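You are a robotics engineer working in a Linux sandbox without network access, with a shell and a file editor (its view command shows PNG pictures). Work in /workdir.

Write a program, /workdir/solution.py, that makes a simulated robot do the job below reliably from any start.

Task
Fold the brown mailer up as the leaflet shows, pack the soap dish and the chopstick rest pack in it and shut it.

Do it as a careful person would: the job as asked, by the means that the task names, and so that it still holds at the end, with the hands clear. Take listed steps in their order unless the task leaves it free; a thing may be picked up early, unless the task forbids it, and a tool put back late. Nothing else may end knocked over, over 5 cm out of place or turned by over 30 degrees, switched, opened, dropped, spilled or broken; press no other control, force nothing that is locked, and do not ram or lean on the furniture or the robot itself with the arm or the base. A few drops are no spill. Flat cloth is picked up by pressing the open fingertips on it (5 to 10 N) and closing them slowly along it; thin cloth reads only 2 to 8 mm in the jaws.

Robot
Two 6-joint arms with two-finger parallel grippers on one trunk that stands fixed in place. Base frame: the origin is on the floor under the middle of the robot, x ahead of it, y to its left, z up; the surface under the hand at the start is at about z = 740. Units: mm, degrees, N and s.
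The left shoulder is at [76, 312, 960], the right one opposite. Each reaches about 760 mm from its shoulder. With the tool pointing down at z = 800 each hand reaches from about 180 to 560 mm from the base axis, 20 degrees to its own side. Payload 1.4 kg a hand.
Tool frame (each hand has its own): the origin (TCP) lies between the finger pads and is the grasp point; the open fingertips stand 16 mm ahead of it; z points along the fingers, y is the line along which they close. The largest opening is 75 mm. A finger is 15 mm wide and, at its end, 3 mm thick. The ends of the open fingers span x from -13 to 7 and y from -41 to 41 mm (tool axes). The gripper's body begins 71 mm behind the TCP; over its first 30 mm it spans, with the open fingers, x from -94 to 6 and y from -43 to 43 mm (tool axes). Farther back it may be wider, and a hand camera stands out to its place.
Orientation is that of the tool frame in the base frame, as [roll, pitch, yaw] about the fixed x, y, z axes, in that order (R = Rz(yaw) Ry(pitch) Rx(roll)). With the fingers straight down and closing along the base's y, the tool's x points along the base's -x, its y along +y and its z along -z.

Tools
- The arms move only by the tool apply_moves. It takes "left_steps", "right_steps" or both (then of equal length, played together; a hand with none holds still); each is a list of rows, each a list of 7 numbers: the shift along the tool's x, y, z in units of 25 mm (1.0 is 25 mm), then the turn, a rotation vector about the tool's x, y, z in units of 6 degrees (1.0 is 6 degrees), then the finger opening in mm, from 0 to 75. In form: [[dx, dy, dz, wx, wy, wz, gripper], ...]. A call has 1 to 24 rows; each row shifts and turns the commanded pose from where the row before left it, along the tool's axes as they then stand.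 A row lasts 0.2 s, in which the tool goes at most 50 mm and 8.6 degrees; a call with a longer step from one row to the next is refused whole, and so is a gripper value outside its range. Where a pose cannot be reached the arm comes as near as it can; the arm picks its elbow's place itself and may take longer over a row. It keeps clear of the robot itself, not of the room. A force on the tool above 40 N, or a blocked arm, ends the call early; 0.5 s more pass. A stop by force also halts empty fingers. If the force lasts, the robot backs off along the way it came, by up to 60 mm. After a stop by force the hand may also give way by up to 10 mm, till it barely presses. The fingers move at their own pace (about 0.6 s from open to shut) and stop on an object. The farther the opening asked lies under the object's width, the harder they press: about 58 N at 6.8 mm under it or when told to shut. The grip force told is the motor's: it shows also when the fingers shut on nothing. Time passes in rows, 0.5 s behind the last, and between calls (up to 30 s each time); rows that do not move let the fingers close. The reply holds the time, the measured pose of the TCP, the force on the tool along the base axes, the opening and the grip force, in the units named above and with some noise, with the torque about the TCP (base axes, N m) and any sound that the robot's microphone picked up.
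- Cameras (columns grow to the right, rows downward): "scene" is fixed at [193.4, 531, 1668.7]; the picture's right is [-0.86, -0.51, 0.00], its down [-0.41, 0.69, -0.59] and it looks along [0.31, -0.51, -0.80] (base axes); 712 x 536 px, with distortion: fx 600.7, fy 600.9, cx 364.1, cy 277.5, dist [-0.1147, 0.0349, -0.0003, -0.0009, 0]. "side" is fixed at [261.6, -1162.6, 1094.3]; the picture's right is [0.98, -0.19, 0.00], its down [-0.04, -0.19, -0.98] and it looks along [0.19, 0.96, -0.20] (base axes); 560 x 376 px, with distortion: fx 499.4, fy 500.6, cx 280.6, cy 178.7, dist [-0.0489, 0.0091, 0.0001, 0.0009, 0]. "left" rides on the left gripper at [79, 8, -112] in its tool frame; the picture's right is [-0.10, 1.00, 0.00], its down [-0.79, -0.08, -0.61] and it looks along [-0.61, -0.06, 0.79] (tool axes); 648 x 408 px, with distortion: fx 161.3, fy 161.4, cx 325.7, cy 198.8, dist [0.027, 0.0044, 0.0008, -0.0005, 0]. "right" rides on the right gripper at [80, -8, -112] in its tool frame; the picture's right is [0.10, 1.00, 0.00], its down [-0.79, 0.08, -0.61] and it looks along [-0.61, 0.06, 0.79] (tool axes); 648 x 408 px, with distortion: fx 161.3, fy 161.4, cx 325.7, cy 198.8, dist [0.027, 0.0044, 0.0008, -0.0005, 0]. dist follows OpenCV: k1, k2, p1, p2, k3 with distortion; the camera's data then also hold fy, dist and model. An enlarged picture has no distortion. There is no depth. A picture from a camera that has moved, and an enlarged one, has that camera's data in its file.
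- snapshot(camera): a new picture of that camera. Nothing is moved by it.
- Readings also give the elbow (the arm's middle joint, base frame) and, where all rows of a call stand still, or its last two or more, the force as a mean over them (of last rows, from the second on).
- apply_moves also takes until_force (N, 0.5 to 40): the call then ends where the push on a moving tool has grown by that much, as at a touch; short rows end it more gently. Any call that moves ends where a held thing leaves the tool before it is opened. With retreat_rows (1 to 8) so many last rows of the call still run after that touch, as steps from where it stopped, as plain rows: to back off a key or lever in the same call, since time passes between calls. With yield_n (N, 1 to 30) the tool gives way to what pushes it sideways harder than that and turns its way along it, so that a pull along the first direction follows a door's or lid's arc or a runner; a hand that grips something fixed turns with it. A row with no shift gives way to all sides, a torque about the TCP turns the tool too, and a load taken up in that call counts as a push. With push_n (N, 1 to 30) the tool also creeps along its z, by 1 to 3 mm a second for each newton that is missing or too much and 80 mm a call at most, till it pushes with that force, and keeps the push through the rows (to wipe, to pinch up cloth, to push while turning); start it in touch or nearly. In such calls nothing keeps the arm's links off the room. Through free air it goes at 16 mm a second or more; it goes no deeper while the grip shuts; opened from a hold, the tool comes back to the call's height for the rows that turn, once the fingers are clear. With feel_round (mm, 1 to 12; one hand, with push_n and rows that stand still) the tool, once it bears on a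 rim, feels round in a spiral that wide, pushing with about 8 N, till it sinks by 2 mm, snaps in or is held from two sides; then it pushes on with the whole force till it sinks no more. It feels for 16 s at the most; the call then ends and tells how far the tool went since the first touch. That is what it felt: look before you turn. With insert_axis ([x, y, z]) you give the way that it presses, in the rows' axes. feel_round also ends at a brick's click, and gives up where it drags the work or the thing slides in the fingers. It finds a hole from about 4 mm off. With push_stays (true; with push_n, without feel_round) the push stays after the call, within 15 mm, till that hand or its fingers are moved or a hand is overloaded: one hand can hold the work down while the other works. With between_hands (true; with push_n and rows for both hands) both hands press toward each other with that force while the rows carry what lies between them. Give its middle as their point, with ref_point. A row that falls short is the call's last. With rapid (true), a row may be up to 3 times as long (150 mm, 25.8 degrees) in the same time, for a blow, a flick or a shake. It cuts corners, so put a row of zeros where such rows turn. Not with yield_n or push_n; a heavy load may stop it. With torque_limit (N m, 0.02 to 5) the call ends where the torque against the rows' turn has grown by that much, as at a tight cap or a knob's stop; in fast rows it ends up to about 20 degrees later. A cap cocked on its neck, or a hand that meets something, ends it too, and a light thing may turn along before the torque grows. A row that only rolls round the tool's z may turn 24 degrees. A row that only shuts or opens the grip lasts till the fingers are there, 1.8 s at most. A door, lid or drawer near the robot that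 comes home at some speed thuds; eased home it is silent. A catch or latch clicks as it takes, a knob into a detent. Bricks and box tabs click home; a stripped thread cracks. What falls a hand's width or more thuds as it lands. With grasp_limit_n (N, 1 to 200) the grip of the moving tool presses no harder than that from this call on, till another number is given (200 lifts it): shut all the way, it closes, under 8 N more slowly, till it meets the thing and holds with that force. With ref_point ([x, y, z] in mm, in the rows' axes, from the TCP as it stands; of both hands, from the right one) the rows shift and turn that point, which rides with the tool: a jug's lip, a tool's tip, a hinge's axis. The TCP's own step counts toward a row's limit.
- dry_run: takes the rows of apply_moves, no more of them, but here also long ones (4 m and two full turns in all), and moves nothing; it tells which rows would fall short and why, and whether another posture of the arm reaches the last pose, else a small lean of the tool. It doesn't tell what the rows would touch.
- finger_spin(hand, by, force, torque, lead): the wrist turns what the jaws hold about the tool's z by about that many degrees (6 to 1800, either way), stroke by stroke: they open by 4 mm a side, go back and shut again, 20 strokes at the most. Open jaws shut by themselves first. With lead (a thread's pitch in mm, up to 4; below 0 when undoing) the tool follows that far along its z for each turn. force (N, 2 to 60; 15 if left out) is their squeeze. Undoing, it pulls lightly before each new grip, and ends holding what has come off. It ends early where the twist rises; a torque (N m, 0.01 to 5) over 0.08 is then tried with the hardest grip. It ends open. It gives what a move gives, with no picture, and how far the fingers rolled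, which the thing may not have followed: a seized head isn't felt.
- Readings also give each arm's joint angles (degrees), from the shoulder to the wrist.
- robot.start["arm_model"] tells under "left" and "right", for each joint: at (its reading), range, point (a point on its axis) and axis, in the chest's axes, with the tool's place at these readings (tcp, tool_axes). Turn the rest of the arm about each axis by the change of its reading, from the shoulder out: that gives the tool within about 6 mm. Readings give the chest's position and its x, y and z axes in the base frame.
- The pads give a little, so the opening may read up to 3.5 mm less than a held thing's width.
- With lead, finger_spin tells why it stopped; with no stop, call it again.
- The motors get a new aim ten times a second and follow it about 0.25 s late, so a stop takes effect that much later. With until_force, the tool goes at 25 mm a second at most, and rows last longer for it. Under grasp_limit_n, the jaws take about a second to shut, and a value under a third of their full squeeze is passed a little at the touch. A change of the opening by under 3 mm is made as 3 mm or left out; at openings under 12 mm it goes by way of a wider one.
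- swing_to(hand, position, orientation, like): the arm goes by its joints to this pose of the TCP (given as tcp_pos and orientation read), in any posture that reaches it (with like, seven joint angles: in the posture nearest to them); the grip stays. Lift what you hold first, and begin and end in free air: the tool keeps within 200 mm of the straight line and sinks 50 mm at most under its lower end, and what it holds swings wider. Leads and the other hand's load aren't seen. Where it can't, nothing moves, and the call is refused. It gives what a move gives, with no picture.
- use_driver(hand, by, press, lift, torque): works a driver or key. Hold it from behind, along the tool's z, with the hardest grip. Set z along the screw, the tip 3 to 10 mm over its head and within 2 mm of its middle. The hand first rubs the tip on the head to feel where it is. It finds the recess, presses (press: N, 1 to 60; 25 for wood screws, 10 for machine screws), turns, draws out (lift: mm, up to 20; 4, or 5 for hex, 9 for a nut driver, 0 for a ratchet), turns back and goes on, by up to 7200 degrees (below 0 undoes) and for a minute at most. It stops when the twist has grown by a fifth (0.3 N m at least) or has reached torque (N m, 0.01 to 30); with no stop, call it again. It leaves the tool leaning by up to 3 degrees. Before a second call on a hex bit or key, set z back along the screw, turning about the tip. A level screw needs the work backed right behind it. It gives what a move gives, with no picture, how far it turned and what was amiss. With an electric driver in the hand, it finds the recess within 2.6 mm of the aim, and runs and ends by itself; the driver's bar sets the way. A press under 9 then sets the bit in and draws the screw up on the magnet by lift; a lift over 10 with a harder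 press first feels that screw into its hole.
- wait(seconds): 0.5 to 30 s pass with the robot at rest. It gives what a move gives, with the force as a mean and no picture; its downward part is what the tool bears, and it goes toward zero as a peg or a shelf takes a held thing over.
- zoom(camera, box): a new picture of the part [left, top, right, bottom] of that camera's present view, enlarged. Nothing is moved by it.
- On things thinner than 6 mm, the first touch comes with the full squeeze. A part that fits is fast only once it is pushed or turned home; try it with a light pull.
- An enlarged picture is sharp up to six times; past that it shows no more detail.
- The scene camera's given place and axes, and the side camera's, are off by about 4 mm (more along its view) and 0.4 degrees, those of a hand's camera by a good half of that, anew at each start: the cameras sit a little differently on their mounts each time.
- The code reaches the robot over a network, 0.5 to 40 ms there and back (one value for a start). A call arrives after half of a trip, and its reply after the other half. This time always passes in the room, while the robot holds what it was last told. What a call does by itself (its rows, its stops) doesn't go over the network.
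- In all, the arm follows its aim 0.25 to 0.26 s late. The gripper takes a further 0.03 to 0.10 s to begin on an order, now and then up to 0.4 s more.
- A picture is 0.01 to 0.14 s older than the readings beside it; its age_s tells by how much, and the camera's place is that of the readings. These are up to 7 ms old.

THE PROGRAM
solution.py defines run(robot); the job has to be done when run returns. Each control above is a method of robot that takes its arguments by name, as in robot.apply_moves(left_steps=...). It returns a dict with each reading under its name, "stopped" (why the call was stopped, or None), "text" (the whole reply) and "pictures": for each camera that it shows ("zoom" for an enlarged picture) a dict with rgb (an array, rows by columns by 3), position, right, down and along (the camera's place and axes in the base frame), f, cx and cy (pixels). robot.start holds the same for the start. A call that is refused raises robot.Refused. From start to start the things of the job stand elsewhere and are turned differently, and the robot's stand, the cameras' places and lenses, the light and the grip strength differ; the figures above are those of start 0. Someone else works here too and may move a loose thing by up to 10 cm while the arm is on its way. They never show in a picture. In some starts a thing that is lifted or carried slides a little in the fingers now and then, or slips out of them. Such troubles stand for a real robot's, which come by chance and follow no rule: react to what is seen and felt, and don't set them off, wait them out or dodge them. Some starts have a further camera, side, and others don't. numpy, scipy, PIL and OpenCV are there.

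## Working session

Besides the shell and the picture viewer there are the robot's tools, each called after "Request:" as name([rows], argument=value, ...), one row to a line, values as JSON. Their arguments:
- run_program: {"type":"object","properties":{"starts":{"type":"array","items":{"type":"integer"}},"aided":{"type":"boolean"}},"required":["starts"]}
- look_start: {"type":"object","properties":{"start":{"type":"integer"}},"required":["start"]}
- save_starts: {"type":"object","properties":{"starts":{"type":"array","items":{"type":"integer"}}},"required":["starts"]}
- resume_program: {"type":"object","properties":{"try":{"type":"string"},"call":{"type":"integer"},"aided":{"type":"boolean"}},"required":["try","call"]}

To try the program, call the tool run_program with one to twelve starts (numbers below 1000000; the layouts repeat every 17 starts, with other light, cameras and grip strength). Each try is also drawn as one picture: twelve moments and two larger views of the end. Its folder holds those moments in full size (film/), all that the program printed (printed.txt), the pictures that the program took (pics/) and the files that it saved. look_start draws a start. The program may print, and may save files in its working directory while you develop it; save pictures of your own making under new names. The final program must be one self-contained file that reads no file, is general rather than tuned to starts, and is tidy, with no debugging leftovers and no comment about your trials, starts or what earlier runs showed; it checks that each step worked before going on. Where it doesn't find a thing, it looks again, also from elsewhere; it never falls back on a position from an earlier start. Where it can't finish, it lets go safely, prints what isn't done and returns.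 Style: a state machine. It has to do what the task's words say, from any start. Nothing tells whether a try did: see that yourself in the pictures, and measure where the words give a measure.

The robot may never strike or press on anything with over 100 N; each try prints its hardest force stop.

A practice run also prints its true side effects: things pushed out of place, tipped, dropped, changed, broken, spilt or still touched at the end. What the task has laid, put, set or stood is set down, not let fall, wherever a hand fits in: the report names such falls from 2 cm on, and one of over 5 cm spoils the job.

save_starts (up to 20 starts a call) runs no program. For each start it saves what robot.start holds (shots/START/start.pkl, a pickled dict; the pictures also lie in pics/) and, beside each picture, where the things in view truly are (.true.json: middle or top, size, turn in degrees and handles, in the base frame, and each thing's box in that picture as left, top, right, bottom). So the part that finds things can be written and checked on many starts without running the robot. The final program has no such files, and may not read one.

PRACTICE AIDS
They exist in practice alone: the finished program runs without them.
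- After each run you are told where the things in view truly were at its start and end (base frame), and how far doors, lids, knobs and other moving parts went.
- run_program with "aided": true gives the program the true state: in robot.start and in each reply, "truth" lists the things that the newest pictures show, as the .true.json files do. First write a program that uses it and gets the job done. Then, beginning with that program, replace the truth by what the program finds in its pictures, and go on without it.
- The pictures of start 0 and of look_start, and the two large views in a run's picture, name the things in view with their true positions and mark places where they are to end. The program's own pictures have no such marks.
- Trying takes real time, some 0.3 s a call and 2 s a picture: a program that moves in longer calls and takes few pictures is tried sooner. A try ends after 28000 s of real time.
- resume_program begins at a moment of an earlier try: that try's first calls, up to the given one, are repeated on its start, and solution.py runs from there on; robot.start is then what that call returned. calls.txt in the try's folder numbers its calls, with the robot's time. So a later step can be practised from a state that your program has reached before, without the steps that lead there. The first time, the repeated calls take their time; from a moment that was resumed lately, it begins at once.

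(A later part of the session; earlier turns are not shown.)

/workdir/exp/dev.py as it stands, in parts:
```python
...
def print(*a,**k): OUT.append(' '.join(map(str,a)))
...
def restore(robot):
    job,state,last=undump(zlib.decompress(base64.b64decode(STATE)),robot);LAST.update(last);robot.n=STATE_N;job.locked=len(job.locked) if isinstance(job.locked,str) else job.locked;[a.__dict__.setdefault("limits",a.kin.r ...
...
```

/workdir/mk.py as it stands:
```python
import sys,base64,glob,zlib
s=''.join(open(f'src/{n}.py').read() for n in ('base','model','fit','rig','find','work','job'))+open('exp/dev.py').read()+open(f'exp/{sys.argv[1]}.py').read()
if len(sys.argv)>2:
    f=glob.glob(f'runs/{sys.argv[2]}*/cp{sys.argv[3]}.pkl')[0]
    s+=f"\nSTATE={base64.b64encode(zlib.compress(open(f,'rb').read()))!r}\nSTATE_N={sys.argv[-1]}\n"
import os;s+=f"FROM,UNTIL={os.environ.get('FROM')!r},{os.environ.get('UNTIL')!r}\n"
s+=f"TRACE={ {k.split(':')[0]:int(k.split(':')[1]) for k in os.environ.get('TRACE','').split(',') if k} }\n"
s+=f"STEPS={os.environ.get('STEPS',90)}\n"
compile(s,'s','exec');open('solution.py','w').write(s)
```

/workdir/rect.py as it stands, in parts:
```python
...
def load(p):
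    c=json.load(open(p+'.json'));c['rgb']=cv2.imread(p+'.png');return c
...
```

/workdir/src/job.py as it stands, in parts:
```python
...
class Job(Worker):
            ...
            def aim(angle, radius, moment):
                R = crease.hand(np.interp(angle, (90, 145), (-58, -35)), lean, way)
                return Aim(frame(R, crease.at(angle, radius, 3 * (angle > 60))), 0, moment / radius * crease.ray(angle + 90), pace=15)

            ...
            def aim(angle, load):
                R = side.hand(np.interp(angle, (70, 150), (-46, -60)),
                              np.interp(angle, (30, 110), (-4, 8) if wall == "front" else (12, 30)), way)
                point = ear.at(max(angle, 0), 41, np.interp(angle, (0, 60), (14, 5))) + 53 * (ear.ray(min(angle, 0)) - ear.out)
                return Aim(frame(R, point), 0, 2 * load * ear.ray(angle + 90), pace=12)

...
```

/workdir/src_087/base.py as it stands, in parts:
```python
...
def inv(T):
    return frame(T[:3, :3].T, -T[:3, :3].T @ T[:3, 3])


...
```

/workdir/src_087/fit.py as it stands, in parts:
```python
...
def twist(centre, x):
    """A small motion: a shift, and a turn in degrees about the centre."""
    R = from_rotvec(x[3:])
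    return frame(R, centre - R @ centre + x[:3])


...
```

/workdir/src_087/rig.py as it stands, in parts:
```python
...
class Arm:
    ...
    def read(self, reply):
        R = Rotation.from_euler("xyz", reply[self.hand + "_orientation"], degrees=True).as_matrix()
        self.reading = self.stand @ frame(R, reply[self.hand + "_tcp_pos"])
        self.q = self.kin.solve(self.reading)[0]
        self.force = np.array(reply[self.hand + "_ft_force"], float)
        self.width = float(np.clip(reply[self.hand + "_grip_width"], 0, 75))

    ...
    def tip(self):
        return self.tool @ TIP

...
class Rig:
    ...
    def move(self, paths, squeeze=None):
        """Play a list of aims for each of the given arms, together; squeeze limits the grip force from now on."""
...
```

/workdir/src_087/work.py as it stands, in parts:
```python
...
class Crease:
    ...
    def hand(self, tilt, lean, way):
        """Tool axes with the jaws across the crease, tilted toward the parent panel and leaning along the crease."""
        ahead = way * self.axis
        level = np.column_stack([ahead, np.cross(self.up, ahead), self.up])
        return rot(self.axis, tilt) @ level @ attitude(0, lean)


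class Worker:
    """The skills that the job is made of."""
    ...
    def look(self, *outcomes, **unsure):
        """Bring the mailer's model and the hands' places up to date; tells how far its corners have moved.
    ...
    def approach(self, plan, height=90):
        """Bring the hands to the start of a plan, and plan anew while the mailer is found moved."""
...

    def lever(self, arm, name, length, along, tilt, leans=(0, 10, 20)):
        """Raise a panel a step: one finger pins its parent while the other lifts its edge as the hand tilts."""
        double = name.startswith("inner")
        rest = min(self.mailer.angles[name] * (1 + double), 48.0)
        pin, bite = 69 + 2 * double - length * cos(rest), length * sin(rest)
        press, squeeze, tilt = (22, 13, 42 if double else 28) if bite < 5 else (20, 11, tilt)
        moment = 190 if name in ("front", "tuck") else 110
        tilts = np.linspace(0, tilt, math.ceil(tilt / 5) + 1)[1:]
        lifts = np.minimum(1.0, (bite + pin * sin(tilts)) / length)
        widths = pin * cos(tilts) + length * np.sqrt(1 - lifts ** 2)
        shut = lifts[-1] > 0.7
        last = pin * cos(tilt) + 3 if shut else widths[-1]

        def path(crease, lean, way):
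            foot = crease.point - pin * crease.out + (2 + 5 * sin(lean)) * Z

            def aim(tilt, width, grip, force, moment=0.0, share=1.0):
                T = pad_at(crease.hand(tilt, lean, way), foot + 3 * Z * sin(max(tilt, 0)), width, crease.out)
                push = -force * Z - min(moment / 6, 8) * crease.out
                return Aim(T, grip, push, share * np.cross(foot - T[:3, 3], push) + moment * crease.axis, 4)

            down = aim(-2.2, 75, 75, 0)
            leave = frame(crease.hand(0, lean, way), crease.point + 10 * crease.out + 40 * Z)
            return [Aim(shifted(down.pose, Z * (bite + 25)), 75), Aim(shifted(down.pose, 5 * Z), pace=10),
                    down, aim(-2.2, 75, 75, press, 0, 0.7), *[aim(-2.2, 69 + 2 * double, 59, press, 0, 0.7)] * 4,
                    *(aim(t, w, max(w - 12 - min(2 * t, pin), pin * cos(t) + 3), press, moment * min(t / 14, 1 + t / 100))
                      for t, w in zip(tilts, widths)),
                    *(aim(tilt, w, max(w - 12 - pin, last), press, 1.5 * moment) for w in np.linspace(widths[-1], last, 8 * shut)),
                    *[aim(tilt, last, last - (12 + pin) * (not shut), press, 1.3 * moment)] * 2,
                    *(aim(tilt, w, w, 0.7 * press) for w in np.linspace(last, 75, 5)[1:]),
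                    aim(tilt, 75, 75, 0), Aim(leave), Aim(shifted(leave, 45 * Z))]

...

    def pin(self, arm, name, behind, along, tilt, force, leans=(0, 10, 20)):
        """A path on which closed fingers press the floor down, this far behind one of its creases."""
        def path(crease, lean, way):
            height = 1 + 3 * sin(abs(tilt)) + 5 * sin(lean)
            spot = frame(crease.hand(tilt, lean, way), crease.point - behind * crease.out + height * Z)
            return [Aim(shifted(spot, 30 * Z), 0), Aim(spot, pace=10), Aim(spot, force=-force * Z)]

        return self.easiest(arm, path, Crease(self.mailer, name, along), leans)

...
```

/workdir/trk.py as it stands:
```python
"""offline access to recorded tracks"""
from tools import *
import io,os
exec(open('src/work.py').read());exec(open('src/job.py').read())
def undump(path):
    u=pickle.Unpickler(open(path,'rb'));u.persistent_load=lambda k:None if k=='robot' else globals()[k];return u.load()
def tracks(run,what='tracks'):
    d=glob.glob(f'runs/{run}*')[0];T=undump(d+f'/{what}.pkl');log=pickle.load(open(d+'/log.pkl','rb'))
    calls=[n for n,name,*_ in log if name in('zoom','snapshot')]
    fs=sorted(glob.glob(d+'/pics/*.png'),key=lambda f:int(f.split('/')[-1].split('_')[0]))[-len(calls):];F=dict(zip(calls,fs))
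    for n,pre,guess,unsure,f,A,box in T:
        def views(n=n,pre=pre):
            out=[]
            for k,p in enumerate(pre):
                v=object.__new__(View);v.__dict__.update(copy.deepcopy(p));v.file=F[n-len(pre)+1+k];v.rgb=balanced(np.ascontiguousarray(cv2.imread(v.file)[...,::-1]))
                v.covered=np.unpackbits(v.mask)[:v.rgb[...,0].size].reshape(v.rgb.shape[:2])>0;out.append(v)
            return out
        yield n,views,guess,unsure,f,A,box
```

```bash
cd /workdir && ls runs | tail -15; ls runs/088_start20 | head -50; cat o q; cat exp/dev.py exp/all.py; cat t31.py t32.py
```

```text
081_start16
082_start16
083_start16
084_start16
085_start19
085_start21
085_start22
085_start23
085_start25
085_start27
086_start7
087_start7
088_start20
088_start31
088_start33
calls.txt
cp0.pkl
cp103.pkl
cp222.pkl
cp25.pkl
cp61.pkl
film
film.png
finds.pkl
log.pkl
out.txt
pics
printed.txt
solution.py
tracks.pkl
#!/usr/bin/env python3
"""o run lo hi: out.txt between call numbers"""
import sys,glob,re
n=0
for l in open(glob.glob(f'runs/{sys.argv[1]}*')[0]+'/out.txt'):
    m=re.search(r'\d+',l.replace('==',' ').split(' ',2)[2] if l.startswith('==') else l);n=int(m[0]) if m else n
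    if int(sys.argv[2])<=n<=int(sys.argv[3]): print(re.sub(' +',' ',l.strip().replace(' box ',' '))[:int(sys.argv[4]) if len(sys.argv)>4 else 130])
#!/usr/bin/env python3
"""terse: q [run]"""
import sys,glob,re
ds=sorted(glob.glob('runs/*'));k=sys.argv[1] if len(sys.argv)>1 else ds[-1][5:8]
for d in sorted(glob.glob(f'runs/{k}*')):
    out=[];state='';cnt=0;shown=False;A={}
    for l in open(d+'/out.txt').read().split('\n'):
        l=re.sub(r' +',' ',l).replace('[ ','[').strip();A.update(re.findall(r'(\w+)=(-?\d+)',l))
        if l.startswith('=='):
            if cnt>4: out.append(f'({state} x{cnt})')
            state=l[2:];cnt=0;shown=False;continue
        cnt+=l.startswith('[')
        big=[b for b,x,y in re.findall(r'(\w+:(-?\d+)/(-?\d+))',l) if abs(int(x)-int(y))>(9 if b[0]!='k' else 14)]
        if re.search(r'TROUBLE|EXC|None|! \d+ (?!heard: click)|tilt|\] (soap|chop)',l) or big:
            if big: l=l.split(' ')[0]+' '+' '.join(big)
            out.append((f'<{state}> ' if not shown else '')+l[:120]);shown=True
    if len(out)>14: out=out[:11]+['...']+out[-2:]
    print('##',d[5:],'END',state,*[f'{k}={A.get(k)}' for k in('lid','topR','topL')]);print(' | '.join(out))


import time, pickle, os, traceback, builtins, base64, zlib
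np.set_printoptions(suppress=True,precision=1,linewidth=200)
OUT=[]
def print(*a,**k): OUT.append(' '.join(map(str,a)))
class Counter:
    def __init__(s,robot,n=0): s._r=robot; s.n=n; s.start=robot.start; s.Refused=robot.Refused; s.truth={}; s.log=[]; s.t=0
    def __getattr__(s,name):
        f=getattr(s._r,name)
        def call(**kw):
            s.n+=1
            r=f(**kw)
            s.t=r.get('time',s.t)
            if name=='apply_moves': s.truth={}
            for t in r.get('truth') or []: s.truth[t['name']]=t
            s.log.append((s.n,name,kw,{k:v for k,v in r.items() if k!='pictures'}))
            for line in r['text'].split('\n'):
                if name=='apply_moves' and not line.startswith(('left_','right_','chest','time','stops so','left joints','right joints')): print('   !',s.n,line.replace('; the commanded pose is now the measured one','').replace(' (the readings are from after the stop)','')[:130])
            return r
        return call
SHORT={'front wall':'front','back wall':'back','lid':'lid','tuck flap':'tuck'}
for a,b in (('right','R'),('left','L')):
    for c,d in (('front ear','front_ear'),('back ear','back_ear'),('outer wall','outer'),('wall top','top'),('inner wall','inner'),('lid wing','wing')): SHORT[a+' '+c]=d+b
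def true_angles(robot): return {SHORT[k[13:]]:t['now'] for k,t in sorted(robot.truth.items()) if 'now' in t}
def nm(k): return k.replace('front_ear','fe').replace('back_ear','be')
LAST={}
def tr(robot):
    m=robot.truth.get('brown mailer');A=true_angles(robot)
    s=(f"box {m['centre'][0]:.0f},{m['centre'][1]:.0f},{m['yaw']:.0f}"+(f" tilt{m['tilt']} " if m['tilt'] else ' ') if m else '')+' '.join(f"{nm(k)}={a:.0f}" for k,a in A.items() if abs(a-LAST.get(k,0))>1.5)
    LAST.update({k:a for k,a in A.items() if abs(a-LAST.get(k,0))>1.5});return s
def s1(rig,a,tag=''):
    print(f'[{rig.robot.n}] {tag}',f"{a.hand[0]} e{a.tip[:3,3]-a.aim.pose[:3,3]} F{a.force.round()} w{a.width:.0f}",tr(rig.robot))
def peek(job,tag='',arms=(),p=None,size=90,cams=None):
    if 'DRY' in globals(): return
    p=job.mailer.pose[:3,3]+40*Z if p is None else p
    for c in cams or list(job.rig.fixed)[-1:]: job.rig.view(c,p+size*np.vstack([np.eye(3),-np.eye(3)])) if c not in HANDS else job.rig.view(c)
    for a in arms: s1(job.rig,a,tag)
    if not arms: print(f'[{job.rig.robot.n}] {tag}',tr(job.rig.robot))
class Pk(pickle.Pickler):
    def persistent_id(s,o): return 'robot' if isinstance(o,Counter) else o.__name__ if isinstance(o,type) and globals().get(o.__name__) is o and o is not Rotation else None
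def dump(o,path):
    with open(path,'wb') as f: Pk(f).dump(o)
def undump(data,robot=None):
    import io
    u=pickle.Unpickler(io.BytesIO(data));u.persistent_load=lambda k:robot if k=='robot' else globals()[k];return u.load()
def checkpoint(job,state=None):
    if 'DRY' in globals(): return
    for v in job.rig.fixed.values(): v.rgb=v.covered=None
    dump((job,state,LAST),f'cp{job.rig.robot.n}.pkl');print(f'=={state} {job.rig.robot.n}')
def restore(robot):
    job,state,last=undump(zlib.decompress(base64.b64decode(STATE)),robot);LAST.update(last);robot.n=STATE_N;job.locked=len(job.locked) if isinstance(job.locked,str) else job.locked;[a.__dict__.setdefault("limits",a.kin.range) for a in job.arms];state={"turn_box":"place_box"}.get(state,state);job.packed=job.__dict__.get("packed") or {};job.packed=dict.fromkeys(ITEMS,np.eye(4)) if job.packed is True else job.packed;[a.__dict__.setdefault("obstacles",facing_points(job.mailer.frames(),GRID_PANEL,GRID,Z*2000)[0]) for a in job.arms];return job,state
_look,_track=Worker.look,track
QS=[]
def track(views,guess,unsure,fast):
    for v in views: v.mask=np.packbits(v.covered)
    pre=[{k:(x.copy() if hasattr(x,'copy') else x) for k,x in v.__dict__.items() if k not in('rgb','covered','card','tone','thing','free')} for v in views]
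    f=_track(views,guess,unsure,fast);r=ROBOT[0];QS.append(f'{f.quality:.2f}'[1:])
    TRACKS.append((r.n,pre,guess,unsure,f,true_angles(r),r.truth.get('brown mailer')))
    return f
BAD=['']
def look(s,*o,**unsure):
    QS.clear();out=_look(s,*o,**unsure);f=s.mailer;r=ROBOT[0];A=true_angles(r);m=r.truth.get('brown mailer')
    bad=[f'{nm(k)}:{f.angles[k]:.0f}/{a:.0f}' for k,a in A.items() if not k.startswith(('top','inner')) and abs(f.angles[k]-a)>4]
    bad+=[f'knee{t}:{x:.0f}/{y:.0f}' for t in 'RL' if 'top'+t in A and 'inner'+t in A for x,y in [(f.knee(t),A['top'+t]+A['inner'+t])] if abs(x-y)>6]
    if m and (np.linalg.norm(f.pose[:2,3]-m['centre'][:2])>8 or abs(wrap(f.yaw-m['yaw']))>2): bad.append(f'pose{f.pose[:2,3]}{f.yaw:.0f}')
    t=tr(r) if A else f'{f.pose[:2,3].round()} {f.yaw:.0f} '+' '.join(f'{nm(k)}={f.angles[k]:.0f}' for k in unsure)
    key=[b.split(':')[0][:4] for b in bad]
    if unsure or (bad and key!=BAD[0]) or f.quality<.6 or '=' in t: print(f'[{r.n}] q{"".join(QS)}',t,'BAD '+' '.join(bad) if bad else '')
    BAD[0]=key
    return out
Worker.look=look
ROBOT=[];TRACKS=[]
def play(job,state,until=None):
    last=None;visits=collections.Counter()
    for _ in range(STEPS):
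        if state!=last: checkpoint(job,state)
        if state in (None,until) or visits[state]>=(4 if state=='recover' else 12): break
        visits[state]+=1
        try: last,state=state,getattr(job,state)()
        except (Trouble,job.rig.robot.Refused) as e:
            print('TROUBLE',job.rig.robot.n,str(e)[:70],*[f'{f.name}:{f.lineno}' for f in traceback.extract_tb(e.__traceback__)][1:3]);last,state=state,'recover'
    else: checkpoint(job,state)
def run(robot):
    robot=Counter(robot);ROBOT.append(robot);t=time.time()
    try: main(robot)
    except Exception as e: print('EXC',repr(e)[:150],[(f.name,f.lineno) for f in traceback.extract_tb(e.__traceback__)][2:])
    pickle.dump(robot.log,open('log.pkl','wb'));dump(TRACKS,'tracks.pkl');dump(FINDS,'finds.pkl')
    open('out.txt','w').write('\n'.join(OUT)+'\n'); builtins.print('real',round(time.time()-t),OUT[-1][:100])
_send=Rig.send
def send(s,rows,squeeze):
    n=min([TRACE[f.name] for f in traceback.extract_stack() if f.name in TRACE]+[99])
    if n==99 or any(f.name in('approach','settle','park') for f in traceback.extract_stack()): return _send(s,rows,squeeze)
    for i in range(0,max(map(len,rows.values())),n):
        k=_send(s,{h:r[i:i+n] for h,r in rows.items()},squeeze)
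        for c in s.fixed: s.robot.zoom(camera=c,box=[100,60,500,360] if c=='side' else [150,100,560,420])
        t=tr(s.robot);a=s.arms[list(rows)[-1]]
        if '=' in t or 'tilt' in t: print(f' {s.robot.n}',f"e{(a.tip[:3,3]-s.trace_aims[a.hand][min(i+n,len(s.trace_aims[a.hand]))-1].pose[:3,3]).round().astype(int)}{a.force.round() if np.linalg.norm(a.force)>9 else ''}w{a.width:.0f}".replace('.',''),t.split(' ',2)[-1])
        if k: return i+k
_row=Arm.row;ROWAIMS={}
def row(s,aim): ROWAIMS.setdefault(s.hand,[]).append(aim);return _row(s,aim)
def send2(s,rows,squeeze):
    s.trace_aims=dict(ROWAIMS);ROWAIMS.clear();return send(s,rows,squeeze)
Arm.row=row;Rig.send=send2
_find_item=find_item;FINDS=[]
def find_item(views,name,mailer,*edge):
    for v in views: v.mask=np.packbits(v.covered)
    pre=[{k:(x.copy() if hasattr(x,'copy') else x) for k,x in v.__dict__.items() if k not in('rgb','covered','card','tone','thing','free')} for v in views]
    FOUND.clear();P=_find_item(views,name,mailer,*edge);r=ROBOT[0];t=r.truth.get(name);FINDS.append((r.n,pre,mailer,(name,edge),P,t,None))
    e=None if P is None or not t else np.r_[P[:2,3]-t['centre'][:2],(yaw_of(P)-t['yaw']+90)%180-90].round()
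    if P is None or (e is not None and np.abs(e).max()>20): print(f'[{r.n}]',name[:4],e,*FOUND)
    return P
def main(robot):
    job,state=restore(robot) if 'STATE' in globals() else (Job(robot),'survey')
    play(job,FROM or state,UNTIL)
import pickle,glob,sys,numpy as np
run,lo,hi=sys.argv[1],int(sys.argv[2]),int(sys.argv[3])
log=pickle.load(open(glob.glob(f'runs/{run}*')[0]+'/log.pkl','rb'))
for n,name,kw,r in log:
    if lo<=n<=hi and name=='apply_moves' and kw.get('grasp_limit_n')==13:
        h=[k[:-6] for k in kw if k.endswith('steps')][0];rows=kw[h+'_steps']
        print(n,len(rows),f"ask{rows[-1][6]:.0f} w{r[h+'_grip_width']:.1f} g{r[h+'_grasp_force']:.0f}",np.round(r[h+'_ft_force']).astype(int),end=' | ' if len(rows)==24 else '\n')
from trk import *
import sys
run=sys.argv[1];name=sys.argv[2];d=glob.glob(f'runs/{run}*')[0]
job=undump(sorted(glob.glob(d+'/cp*.pkl'),key=lambda f:int(f.split('cp')[-1][:-4]))[-1])[0]
log=pickle.load(open(d+'/log.pkl','rb'));T={t[0]:t[4] for t in undump(d+'/tracks.pkl')};m=None;prev=None;ang=0;box=None
L={'tuck':54.2,'front':60}[name];full={'tuck':'tuck flap','front':'front wall'}[name]
for n,nm,kw,r in log:
    if n in T: m=T[n]
    for t in r.get('truth') or []:
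        if t['name'].endswith(full): ang=t['now']
        if t['name']=='brown mailer': box=t['centre']
    if nm=='apply_moves':
        if prev: print(prev,f'ang{ang:.0f} edge({L*cos(ang):.0f},{L*sin(ang):.0f}) y{box[1]:.0f}');prev=None
        if kw.get('grasp_limit_n',200)<100 and int(sys.argv[3])<=n<=int(sys.argv[4]):
            h=[k[:-6] for k in kw if k.endswith('steps')][0];a=job.rig.arms[h];a.read(r);c=Crease(m,name);P=a.tip
            f=sorted([((p-c.point)@c.out,p[2]-TABLE) for s in(1,-1) for p in [P[:3,3]+s*P[:3,1]*a.width/2]])
            prev=f"{n} ask{kw[h+'_steps'][-1][6]:.0f} w{a.width:.0f} g{r[h+'_grasp_force']:.0f} F{a.force[2]:.0f} A({f[0][0]:.0f},{f[0][1]:.0f}) B({f[1][0]:.0f},{f[1][1]:.0f})"
```

```bash
cd /workdir && cut -c1-260 runs/088_start20/printed.txt | head -100
```

```text
real 302 TROUBLE 234 the left hand cannot reach [300. 400. 930.] recover:1804 let_go:1147
```

```bash
cd /workdir && cut -c1-200 runs/088_start20/out.txt; ls runs/088_start20/pics | wc -l; python3 - <<'E'
import pickle,numpy as np
log=pickle.load(open('runs/088_start20/log.pkl','rb'))
for n,name,kw,r in log:
    if n>=103 and name=='apply_moves' and kw.get('grasp_limit_n',200)<100:
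        h=[k[:-6] for k in kw if k.endswith('steps')][0];rows=kw[h+'_steps']
        print(n,h[0],kw['grasp_limit_n'],len(rows),f"ask{rows[-1][6]:.0f} w{r[h+'_grip_width']:.1f} g{r[h+'_grasp_force']:.0f}",np.round(r[h+'_ft_force']).astype(int),np.round(r[h+'_tcp_pos']),np.round(r[h+'_orientation']))
E
```

```text
==survey 0
==clear_table 25
==place_blank 61
==lift_edges 103
[119] q.94.87 [351.  40.] -175 tuck=14 
[135] q.94.85.94.94.94 [348.  50.] -174 tuck=33 
[151] q.95.95 [348.  50.] -174 front=0 
[166] q.96.93 [348.  49.] -174 front=5 
[181] q.95.95 [349.  49.] -174 front=6 
[197] q.96.96 [349.  47.] -175 front=5 
[212] q.95.95 [349.  44.] -175 front=6 
   ! 222 left hand out of reach, approached as far as the arm can: row 8 (row 8: the arm would meet the robot's body; short by 6.0 mm and 1
TROUBLE 222 a pose was out of reach lift_edges:1449 lever:1301
==recover 222
TROUBLE 226 the left hand cannot reach [300. 400. 930.] recover:1804 let_go:1147
TROUBLE 230 the left hand cannot reach [300. 400. 930.] recover:1804 let_go:1147
TROUBLE 233 the left hand cannot reach [300. 400. 930.] recover:1804 let_go:1147
TROUBLE 234 the left hand cannot reach [300. 400. 930.] recover:1804 let_go:1147
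274
114 r 13 24 ask40 w47.6 g0 [-1 -5 15] [ 375. -191.  771.] [-150.   -3. -173.]
115 r 13 20 ask75 w74.8 g0 [ 0  1 -1] [ 376. -198.  846.] [-180.   -2. -174.]
129 r 11 24 ask32 w47.8 g12 [ 1 -2 12] [ 370. -183.  777.] [-131.    4. -165.]
130 r 11 24 ask75 w75.0 g0 [2 1 0] [ 370. -199.  795.] [-179.    8. -174.]
131 r 11 2 ask75 w75.0 g0 [-1  1 -2] [ 372. -200.  842.] [-179.    8. -174.]
146 l 13 24 ask47 w46.0 g0 [-1  2 12] [307.  89. 763.] [ 157.    5. -174.]
147 l 13 20 ask75 w75.0 g0 [-1  1 -1] [310.  98. 848.] [-177.    4. -174.]
161 l 13 24 ask47 w49.0 g0 [ 1  3 12] [306.  93. 764.] [ 157.    5. -174.]
162 l 13 20 ask75 w75.0 g0 [ 0  0 -2] [310. 101. 849.] [-177.    4. -174.]
176 l 13 24 ask46 w44.6 g0 [-1  2 10] [306.  90. 763.] [ 157.    5. -174.]
177 l 13 20 ask75 w74.8 g0 [-3  1 -1] [310.  99. 849.] [-176.    4. -174.]
191 l 11 24 ask44 w45.1 g0 [-2  5 11] [306.  84. 762.] [ 142.    5. -175.]
192 l 11 24 ask75 w74.5 g0 [-1 -1 -3] [313.  99. 826.] [-177.    5. -174.]
193 l 11 1 ask75 w74.5 g0 [ 0  0 -1] [312. 100. 849.] [-177.    5. -174.]
206 l 11 24 ask44 w43.7 g0 [-2  6 11] [306.  81. 762.] [ 142.    5. -175.]
207 l 11 24 ask75 w74.8 g0 [-1  0 -2] [313.  96. 826.] [-176.    5. -174.]
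208 l 11 1 ask75 w74.8 g0 [ 0 -1  0] [313.  96. 850.] [-176.    5. -174.]
222 l 11 24 ask44 w74.8 g0 [ 0 -1 11] [306. 108. 763.] [-174.   14. -173.]
```

View /workdir/runs/088_start20/film.png

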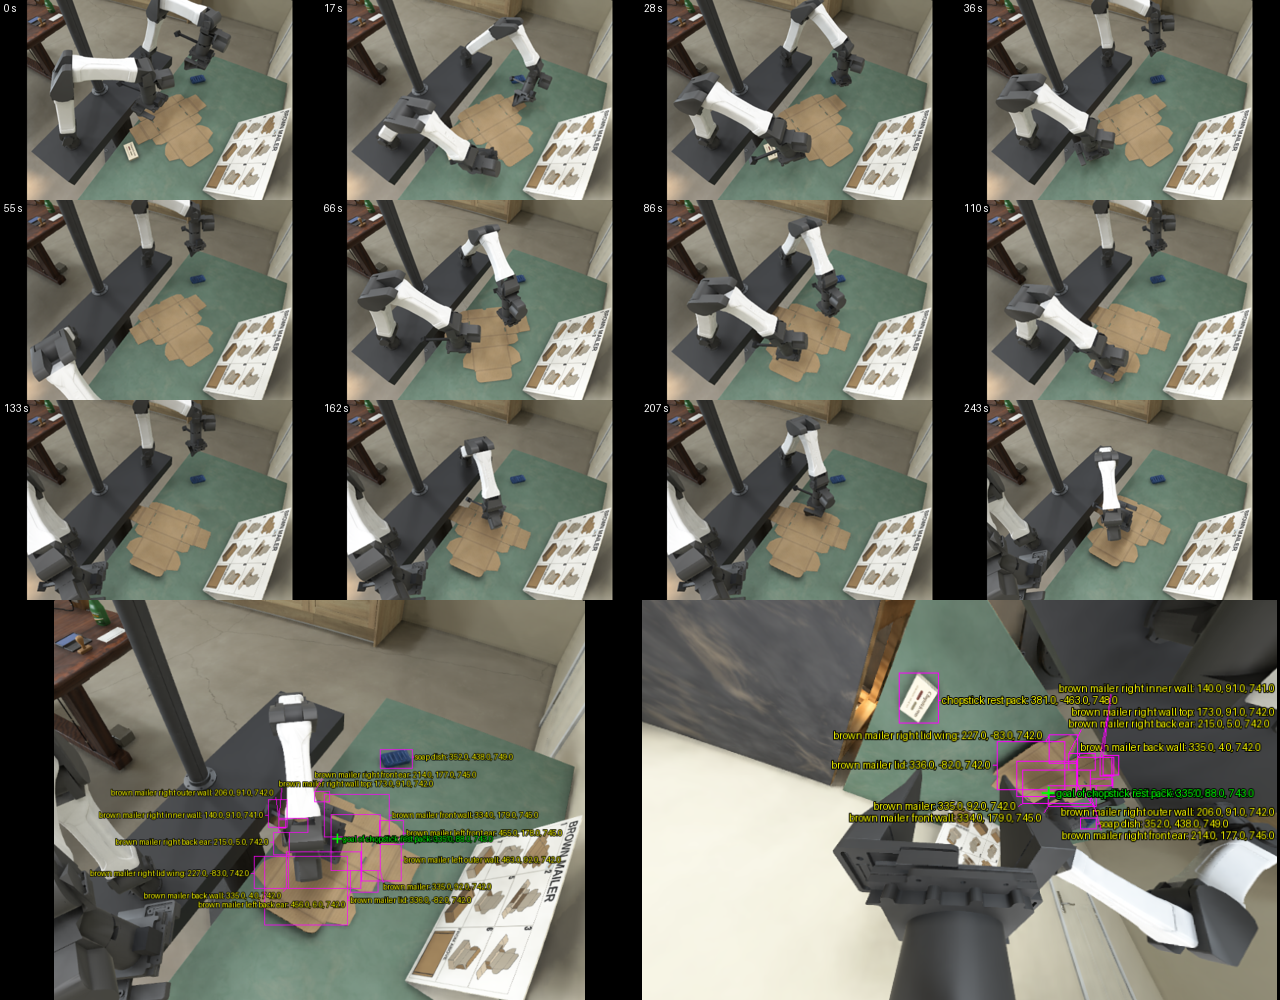

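```bash
cd /workdir && UNTIL=raise_walls STEPS=6 TRACE=lever:4 python3 mk.py all 088_start20 103
```

```text
(no output)
```

Request:
resume_program(try="088_start20", call=103, aided=true)

```text
start 20: the program ran to its end; ended at 194 s after 208 calls; force stops 0; side effects: none; picture: runs/089_start20/film.png
truly, at the start (base frame, mm): brown mailer middle [331.0, 100.0, 741.0], turned -117.0 degrees; soap dish middle [352.0, 438.0, 749.0], turned -134.0 degrees; brown mailer inside top [335.0, 99.0, 743.0], turned -117.0 degrees; chopstick rest pack middle [265.0, -170.0, 748.0], turned -35.0 degrees; brown mailer right wall top middle [257.0, -43.0, 741.0], turned to 0.0 degrees (shut 90.0, open 0.0); brown mailer right outer wall middle [272.0, -14.0, 741.0], turned to -0.0 degrees (shut 90.0, open 0.0); brown mailer right inner wall middle [242.0, -72.0, 741.0], turned to 0.0 degrees (shut 90.0, open 0.0); brown mailer right back ear middle [352.0, -46.0, 741.0], turned to 0.0 degrees (shut 90.0, open 0.0); brown mailer right front ear middle [199.0, 33.0, 741.0], turned to -0.0 degrees (shut 90.0, open 0.0); brown mailer back wall middle [409.0, 60.0, 741.0], turned to -0.0 degrees (shut 90.0, open 0.0); brown mailer front wall middle [254.0, 141.0, 741.0], turned to 0.0 degrees (shut 90.0, open 0.0); brown mailer right lid wing middle [436.0, -77.0, 741.0], turned to 0.0 degrees (shut 90.0, open 0.0); brown mailer left front ear middle [310.0, 247.0, 741.0], turned to -0.0 degrees (shut 90.0, open 0.0); brown mailer left wall top middle [406.0, 244.0, 741.0], turned to 0.0 degrees (shut 90.0, open 0.0); brown mailer left outer wall middle [391.0, 214.0, 741.0], turned to -0.0 degrees (shut 90.0, open 0.0); brown mailer left inner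 wall middle [421.0, 273.0, 741.0], turned to 0.0 degrees (shut 90.0, open 0.0)
truly, at the end (base frame, mm): brown mailer middle [349.0, 46.0, 742.0], turned -175.0 degrees; soap dish middle [352.0, 438.0, 749.0], turned -134.0 degrees; brown mailer inside top [349.0, 42.0, 743.0], turned -175.0 degrees; chopstick rest pack middle [381.0, -463.0, 748.0], turned 0.0 degrees; brown mailer front wall middle [342.0, 131.0, 752.0], turned to 20.2 degrees (shut 90.0, open 0.0); brown mailer right front ear middle [222.0, 120.0, 751.0], turned to 0.0 degrees (shut 90.0, open 0.0); brown mailer right outer wall middle [221.0, 35.0, 742.0], turned to 0.1 degrees (shut 90.0, open 0.0); brown mailer left front ear middle [462.0, 141.0, 751.0], turned to 0.0 degrees (shut 90.0, open 0.0); brown mailer right wall top middle [188.0, 32.0, 742.0], turned to -0.0 degrees (shut 90.0, open 0.0); brown mailer back wall middle [357.0, -41.0, 742.0], turned to -0.0 degrees (shut 90.0, open 0.0); brown mailer left outer wall middle [477.0, 57.0, 742.0], turned to 0.1 degrees (shut 90.0, open 0.0); brown mailer right inner wall middle [155.0, 29.0, 742.0], turned to -0.0 degrees (shut 90.0, open 0.0); brown mailer right back ear middle [237.0, -50.0, 742.0], turned to 0.0 degrees (shut 90.0, open 0.0); brown mailer left wall top middle [510.0, 60.0, 742.0], turned to -0.0 degrees (shut 90.0, open 0.0); brown mailer left back ear middle [477.0, -29.0, 742.0], turned to 0.0 degrees (shut 90.0, open 0.0); brown mailer left inner wall middle [543.0, 63.0, 742.0], turned to -0.0 degrees (shut 90.0, open 0.0)
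truly, parts that move: brown mailer right wall top turns from 90 (shut) to 0 (open) degrees: 0 at the start, 0 to 0 on the way, -0 at the end; brown mailer right outer wall turns from 90 (shut) to 0 (open) degrees: -0 at the start, -0 to 0.1 on the way, 0.1 at the end; brown mailer right inner wall turns from 90 (shut) to 0 (open) degrees: 0 at the start, 0 to 0 on the way, -0 at the end; brown mailer right back ear turns from 90 (shut) to 0 (open) degrees: 0 at the start, 0 to 0 on the way, 0 at the end; brown mailer right front ear turns from 90 (shut) to 0 (open) degrees: -0 at the start, -0 to -0 on the way, 0 at the end; brown mailer back wall turns from 90 (shut) to 0 (open) degrees: -0 at the start, -0 to -0 on the way, -0 at the end; brown mailer front wall turns from 90 (shut) to 0 (open) degrees: 0 at the start, 0 to 45.6 on the way, 20.2 at the end; brown mailer right lid wing turns from 90 (shut) to 0 (open) degrees: 0 at the start, 0 to 0.1 on the way, 0.1 at the end
real 186 ==raise_walls 311
```

```bash
cd /workdir && grep -v '^ [0-9]' runs/089_start20/out.txt | cut -c1-150; python3 t32.py 089 front 185 320
```

```text
==lift_edges 103
[152] q.94.87 box 352,43,-175  
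[209] q.94.87 box 349,52,-174  
[258] q.96.94 box 349,52,-175  
[311] q.93.83 box 349,46,-175  
==raise_walls 311
185 ask62 w62 g0 F10 A(-312,55) B(-275,5) ang0 edge(60,0) y52
188 ask67 w66 g0 F8 A(-318,58) B(-278,6) ang0 edge(60,0) y52
191 ask75 w74 g0 F5 A(-324,66) B(-278,7) ang0 edge(60,0) y52
194 ask75 w75 g0 F-2 A(-323,64) B(-269,11) ang0 edge(60,0) y52
197 ask75 w75 g0 F1 A(-330,54) B(-261,25) ang0 edge(60,0) y52
200 ask75 w75 g0 F0 A(-334,42) B(-259,42) ang0 edge(60,0) y52
203 ask75 w75 g0 F-1 A(-334,89) B(-259,89) ang0 edge(60,0) y52
222 ask75 w75 g0 F5 A(-9,2) B(66,-1) ang0 edge(60,0) y52
225 ask75 w75 g0 F14 A(-9,1) B(66,-2) ang0 edge(60,0) y54
228 ask59 w67 g15 F16 A(-6,0) B(61,-2) ang5 edge(60,5) y54
231 ask48 w67 g14 F14 A(-8,1) B(60,4) ang5 edge(60,6) y51
234 ask47 w53 g0 F9 A(-6,2) B(44,19) ang5 edge(60,6) y52
237 ask47 w48 g0 F13 A(-7,3) B(36,25) ang5 edge(60,6) y52
240 ask70 w69 g0 F12 A(-5,3) B(55,37) ang5 edge(60,6) y52
243 ask75 w75 g0 F10 A(-5,4) B(61,40) ang5 edge(60,6) y52
246 ask75 w75 g0 F2 A(-3,5) B(62,42) ang5 edge(60,6) y52
249 ask75 w75 g0 F-2 A(-19,27) B(54,42) ang5 edge(60,6) y52
252 ask75 w75 g0 F-1 A(-27,89) B(48,89) ang5 edge(60,6) y52
269 ask75 w75 g0 F6 A(-7,2) B(68,-1) ang5 edge(60,6) y52
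272 ask75 w75 g0 F14 A(-7,0) B(68,-2) ang5 edge(60,6) y53
275 ask59 w65 g7 F17 A(-5,0) B(61,-2) ang12 edge(59,13) y49
278 ask48 w59 g10 F13 A(-4,2) B(54,7) ang27 edge(54,27) y47
281 ask46 w54 g14 F12 A(-4,4) B(46,27) ang46 edge(42,43) y47
284 ask44 w54 g13 F13 A(-6,5) B(33,42) ang20 edge(56,21) y47
287 ask67 w67 g0 F12 A(-9,4) B(35,54) ang20 edge(56,21) y47
290 ask70 w69 g0 F9 A(-6,5) B(40,57) ang20 edge(56,21) y47
293 ask75 w75 g0 F4 A(-5,6) B(44,63) ang20 edge(56,21) y46
296 ask75 w75 g0 F-1 A(-10,10) B(45,61) ang20 edge(56,21) y46
299 ask75 w75 g0 F-1 A(-21,27) B(50,50) ang20 edge(56,21) y46
302 ask75 w75 g0 F-2 A(-25,66) B(50,66) ang20 edge(56,21) y46
```

```bash
cd /workdir && UNTIL=raise_walls STEPS=4 python3 mk.py all 088_start20 103
```

```text
(no output)
```

Request:
resume_program(try="088_start20", call=103, aided=true)

```text
start 20: the program ran to its end; ended at 165 s after 64 calls; force stops 0; side effects: none; picture: runs/090_start20/film.png
truly, at the start (base frame, mm): brown mailer middle [331.0, 100.0, 741.0], turned -117.0 degrees; soap dish middle [352.0, 438.0, 749.0], turned -134.0 degrees; brown mailer inside top [335.0, 99.0, 743.0], turned -117.0 degrees; chopstick rest pack middle [265.0, -170.0, 748.0], turned -35.0 degrees; brown mailer right wall top middle [257.0, -43.0, 741.0], turned to 0.0 degrees (shut 90.0, open 0.0); brown mailer right outer wall middle [272.0, -14.0, 741.0], turned to -0.0 degrees (shut 90.0, open 0.0); brown mailer right inner wall middle [242.0, -72.0, 741.0], turned to 0.0 degrees (shut 90.0, open 0.0); brown mailer right back ear middle [352.0, -46.0, 741.0], turned to 0.0 degrees (shut 90.0, open 0.0); brown mailer right front ear middle [199.0, 33.0, 741.0], turned to -0.0 degrees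 (shut 90.0, open 0.0); brown mailer back wall middle [409.0, 60.0, 741.0], turned to -0.0 degrees (shut 90.0, open 0.0); brown mailer front wall middle [254.0, 141.0, 741.0], turned to 0.0 degrees (shut 90.0, open 0.0); brown mailer right lid wing middle [436.0, -77.0, 741.0], turned to 0.0 degrees (shut 90.0, open 0.0); brown mailer left front ear middle [310.0, 247.0, 741.0], turned to -0.0 degrees (shut 90.0, open 0.0); brown mailer left wall top middle [406.0, 244.0, 741.0], turned to 0.0 degrees (shut 90.0, open 0.0); brown mailer left outer wall middle [391.0, 214.0, 741.0], turned to -0.0 degrees (shut 90.0, open 0.0); brown mailer left inner wall middle [421.0, 273.0, 741.0], turned to 0.0 degrees (shut 90.0, open 0.0)
truly, at the end (base frame, mm): brown mailer middle [350.0, 47.0, 742.0], turned -175.0 degrees; soap dish middle [352.0, 438.0, 749.0], turned -134.0 degrees; brown mailer inside top [350.0, 43.0, 743.0], turned -175.0 degrees; chopstick rest pack middle [381.0, -463.0, 748.0], turned 0.0 degrees; brown mailer front wall middle [342.0, 133.0, 746.0], turned to 9.7 degrees (shut 90.0, open 0.0); brown mailer right front ear middle [222.0, 121.0, 746.0], turned to 0.0 degrees (shut 90.0, open 0.0); brown mailer right outer wall middle [222.0, 35.0, 742.0], turned to 0.0 degrees (shut 90.0, open 0.0); brown mailer left front ear middle [462.0, 143.0, 746.0], turned to 0.0 degrees (shut 90.0, open 0.0); brown mailer right wall top middle [189.0, 32.0, 742.0], turned to -0.0 degrees (shut 90.0, open 0.0); brown mailer back wall middle [358.0, -41.0, 742.0], turned to -0.0 degrees (shut 90.0, open 0.0); brown mailer left outer wall middle [478.0, 58.0, 742.0], turned to 0.1 degrees (shut 90.0, open 0.0); brown mailer right inner wall middle [156.0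, 29.0, 742.0], turned to -0.0 degrees (shut 90.0, open 0.0); brown mailer right back ear middle [238.0, -50.0, 742.0], turned to 0.1 degrees (shut 90.0, open 0.0); brown mailer left wall top middle [511.0, 61.0, 742.0], turned to -0.0 degrees (shut 90.0, open 0.0); brown mailer left back ear middle [478.0, -28.0, 742.0], turned to 0.1 degrees (shut 90.0, open 0.0); brown mailer left inner wall middle [544.0, 64.0, 742.0], turned to -0.0 degrees (shut 90.0, open 0.0)
truly, parts that move: brown mailer right wall top turns from 90 (shut) to 0 (open) degrees: 0 at the start, 0 to 0 on the way, -0 at the end; brown mailer right outer wall turns from 90 (shut) to 0 (open) degrees: -0 at the start, -0 to -0 on the way, 0 at the end; brown mailer right inner wall turns from 90 (shut) to 0 (open) degrees: 0 at the start, 0 to 0 on the way, -0 at the end; brown mailer right back ear turns from 90 (shut) to 0 (open) degrees: 0 at the start, 0 to 0.1 on the way, 0.1 at the end; brown mailer right front ear turns from 90 (shut) to 0 (open) degrees: -0 at the start, -0 to -0 on the way, 0 at the end; brown mailer back wall turns from 90 (shut) to 0 (open) degrees: -0 at the start, -0 to -0 on the way, -0 at the end; brown mailer front wall turns from 90 (shut) to 0 (open) degrees: 0 at the start, 0 to 9.7 on the way, 9.7 at the end; brown mailer right lid wing turns from 90 (shut) to 0 (open) degrees: 0 at the start, 0 to 0.3 on the way, 0.3 at the end
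real 125 ==lift_edges 167
```

```bash
cd /workdir && cat runs/090_start20/out.txt; for d in runs/085* runs/088*; do echo $d $(sed -n '/==lift_edges/,/==raise_walls/p' $d/out.txt | grep -o '\[ *[0-9]*\. .*' | tr -s ' ' | tr '\n' '|'); done
```

```text
==lift_edges 103
[119] q.94.87 box 352,43,-175 tuck=14 
[135] q.95.86 box 350,53,-175 tuck=33 
[151] q.94.91 box 350,53,-175 front=9 
[167] q.94.94 box 350,47,-175  
==lift_edges 167
runs/085_start19 [389. 40.] 174 tuck=15 |[389. 49.] 174 tuck=34 |[389. 49.] 174 front=12 |
runs/085_start21 [391. 38.] 175 tuck=14 |[390. 46.] 175 tuck=33 |[390. 47.] 175 front=8 |[389. 45.] 175 front=26 |
runs/085_start22 [404. -40.] 3 tuck=11 |[403. -49.] 3 tuck=29 |[403. -48.] 3 front=11 |
runs/085_start23 [401. -40.] -1 tuck=14 |[399. -52.] -1 tuck=33 |[399. -52.] -1 front=11 |[399. -47.] -2 front=25 |
runs/085_start25 [371. -40.] -5 tuck=15 |[370. -50.] -5 tuck=37 |[370. -49.] -5 front=11 |
runs/085_start27 [401. -40.] -2 tuck=14 |[401. -51.] -2 tuck=37 |[401. -50.] -2 front=12 |
runs/088_start20 [351. 40.] -175 tuck=14 |[348. 50.] -174 tuck=33 |[348. 50.] -174 front=0 |[348. 49.] -174 front=5 |[349. 49.] -174 front=6 |[349. 47.] -175 front=5 |[349. 44.] -175 front=6 |[300. 400. 930.] recover:1804 let_go:1147|[300. 400. 930.] recover:1804 let_go:1147|[300. 400. 930.] recover:1804 let_go:1147|[300. 400. 930.] recover:1804 let_go:1147|
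runs/088_start31 [400. 38.] -177 tuck=14 |[398. 50.] -176 tuck=33 |[397. 49.] -176 front=11 |
runs/088_start33 [369. -40.] -3 tuck=14 |[367. -51.] -3 tuck=30 |[367. -50.] -3 front=11 |[367. -45.] -3 front=29 |
```

```bash
cd /workdir && sed -i 's/box=None$/box=(0,0)/' t32.py; python3 t32.py 088_start20 front 140 215 | grep -v ask75; echo; python3 t32.py 090 front 140 215| grep -v ask75; for r in 085_start19 085_start21 085_start23 085_start25 088_start33; do echo $r; python3 t32.py $r front 100 215 | grep -v ask75 | grep -v 'A(-[23][0-9][0-9]'; done
```

```text
146 ask47 w46 g0 F12 A(-9,3) B(32,24) ang0 edge(60,0) y0
161 ask47 w49 g0 F12 A(-6,3) B(37,26) ang0 edge(60,0) y0
176 ask46 w45 g0 F10 A(-6,4) B(33,24) ang0 edge(60,0) y0
191 ask44 w45 g0 F11 A(-8,4) B(26,34) ang0 edge(60,0) y0
206 ask44 w44 g0 F11 A(-7,4) B(25,33) ang0 edge(60,0) y0

146 ask47 w50 g0 F8 A(-8,3) B(36,26) ang9 edge(59,9) y53
161 ask43 w44 g0 F11 A(-12,3) B(21,33) ang10 edge(59,10) y47
085_start19
171 ask47 w50 g0 F16 A(-8,6) B(35,30) ang0 edge(60,0) y0
085_start21
214 ask47 w46 g0 F15 A(-8,4) B(32,25) ang0 edge(60,0) y0
085_start23
185 ask47 w52 g0 F15 A(-10,3) B(36,27) ang0 edge(60,0) y0
200 ask42 w54 g12 F14 A(-9,7) B(30,44) ang0 edge(60,0) y0
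085_start25
170 ask47 w49 g0 F15 A(-7,4) B(37,27) ang0 edge(60,0) y0
088_start33
158 ask47 w49 g0 F15 A(-7,2) B(36,26) ang0 edge(60,0) y0
173 ask43 w55 g11 F11 A(-7,5) B(32,43) ang0 edge(60,0) y0
```

```bash
cd /workdir && cat trk.py | head -30; cat > t35.py <<'E'
from trk import *
for f in ['runs/090_start20/cp167.pkl']+[sorted(glob.glob(d+'/cp*.pkl'),key=lambda f:int(f.split('cp')[-1][:-4]))[4] for d in sorted(glob.glob('runs/085*'))]:
    job,state,_=undump(f)
    print(f[5:],state,round(job.far),round(job.edge),*[f"{a.hand[0]} e{a.tip[:3,3]-a.aim.pose[:3,3]} b{a.bias} sh{(a.stand@inv(twist(a.foot,a.footing)))[:3,3]}" for a in job.arms if a is job.front_arm])
E
python3 t35.py
```

```text
"""offline access to recorded tracks"""
from tools import *
import io,os
exec(open('src/work.py').read());exec(open('src/job.py').read())
def undump(path):
    u=pickle.Unpickler(open(path,'rb'));u.persistent_load=lambda k:None if k=='robot' else globals()[k];return u.load()
def tracks(run,what='tracks'):
    d=glob.glob(f'runs/{run}*')[0];T=undump(d+f'/{what}.pkl');log=pickle.load(open(d+'/log.pkl','rb'))
    calls=[n for n,name,*_ in log if name in('zoom','snapshot')]
    fs=sorted(glob.glob(d+'/pics/*.png'),key=lambda f:int(f.split('/')[-1].split('_')[0]))[-len(calls):];F=dict(zip(calls,fs))
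    for n,pre,guess,unsure,f,A,box in T:
        def views(n=n,pre=pre):
            out=[]
            for k,p in enumerate(pre):
                v=object.__new__(View);v.__dict__.update(copy.deepcopy(p));v.file=F[n-len(pre)+1+k];v.rgb=balanced(np.ascontiguousarray(cv2.imread(v.file)[...,::-1]))
                v.covered=np.unpackbits(v.mask)[:v.rgb[...,0].size].reshape(v.rgb.shape[:2])>0;out.append(v)
            return out
        yield n,views,guess,unsure,f,A,box
090_start20/cp167.pkl lift_edges 648 192 l e[1.6 1.  3.7] b[-0.1 -0.5  1.7  4.1 -0.5 -0.5] sh[-1.6 -1.6 -0.6]
085_start19/cp176.pkl raise_walls 676 192 l e[ 0.8 -1.9  1.1] b[ 0.1 -0.6  0.7 -1.3  1.7 -0.6] sh[-0.7 -1.5 -1.3]
085_start21/cp235.pkl raise_walls 680 196 l e[2.1 1.7 1.1] b[-0.6  0.1 -0.3  5.9 -0.9  1.3] sh[-2.3 -0.4 -1.2]
085_start22/cp175.pkl raise_walls 724 292 r e[-0.8  1.2  1.1] b[-0.2 -0.4  0.7 -0.2  0.1  0.2] sh[-0.1 -0.3 -0.2]
085_start23/cp206.pkl raise_walls 748 300 r e[ 0.2 -0.6  2.3] b[ 0.6 -1.2  1.7  3.6  2.1 -3.8] sh[-0.4  0.8  0.7]
085_start25/cp175.pkl raise_walls 668 192 r e[3.3 1.3 2.2] b[-0.8 -0.3  0.2  1.2 -1.   0.6] sh[-1.   1.3 -0.8]
085_start27/cp191.pkl raise_walls 772 292 r e[1.8 1.4 0.4] b[-0.2 -0.1  0.8  0.2  0.9 -1.1] sh[-0.7  1.1 -0.6]
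```

```bash
cd /workdir && cat > mklev.py <<'E'
import re,sys,textwrap
s=open('src/work.py').read()
a=s.index('    def lever(');b=s.index('    def pin(')
L=textwrap.dedent(s[a:b])
L=L.replace('moment = 190 if','press, squeeze, tilt = P.get("press",press), P.get("G",squeeze), P.get("tilt",tilt)\n    moment = 190 if')
L=L.replace('min(moment / 6, 8)','min(moment / 6, P.get("push",8))').replace('-2.2','P.get("level",-2.2)').replace('0, 0.7)] * 4','0, 0.7)] * P.get("dwell",4)').replace('0, 0.7)','0, P.get("share",0.7))').replace('- pin * crease.out','- (pin+P.get("inset",0)) * crease.out')
open('exp/lev.py','w').write('P={}\n'+L+f'''
Worker.lever=lever
def main(robot):
    job,state=restore(robot);arm=job.front_arm
    for v in {sys.argv[1]}:
        P.clear();P.update(v)
        if job.mailer.angles['front']>10.5:
            p=job.approach(lambda:{{arm:job.pin(arm,'front',-48,30,0,12)}})[arm]
            job.rig.move({{arm:p+[p[-1]]*4+p[1::-1]}});job.look(dict(front=8),front=5)
        print('VAR',v,round(job.mailer.angles['front']))
        try: job.lever(arm,'front',60,P.get('along',30),48)
        except Trouble as e: print('TROUBLE',e);break
''')
E
python3 mklev.py "[{},dict(along=-30),dict(G=15),dict(push=3),dict(dwell=9),dict(level=-4),dict(inset=3),dict(share=1.0),{},dict(along=-30)]" && python3 mk.py lev 090 167
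```

```text
(no output)
```

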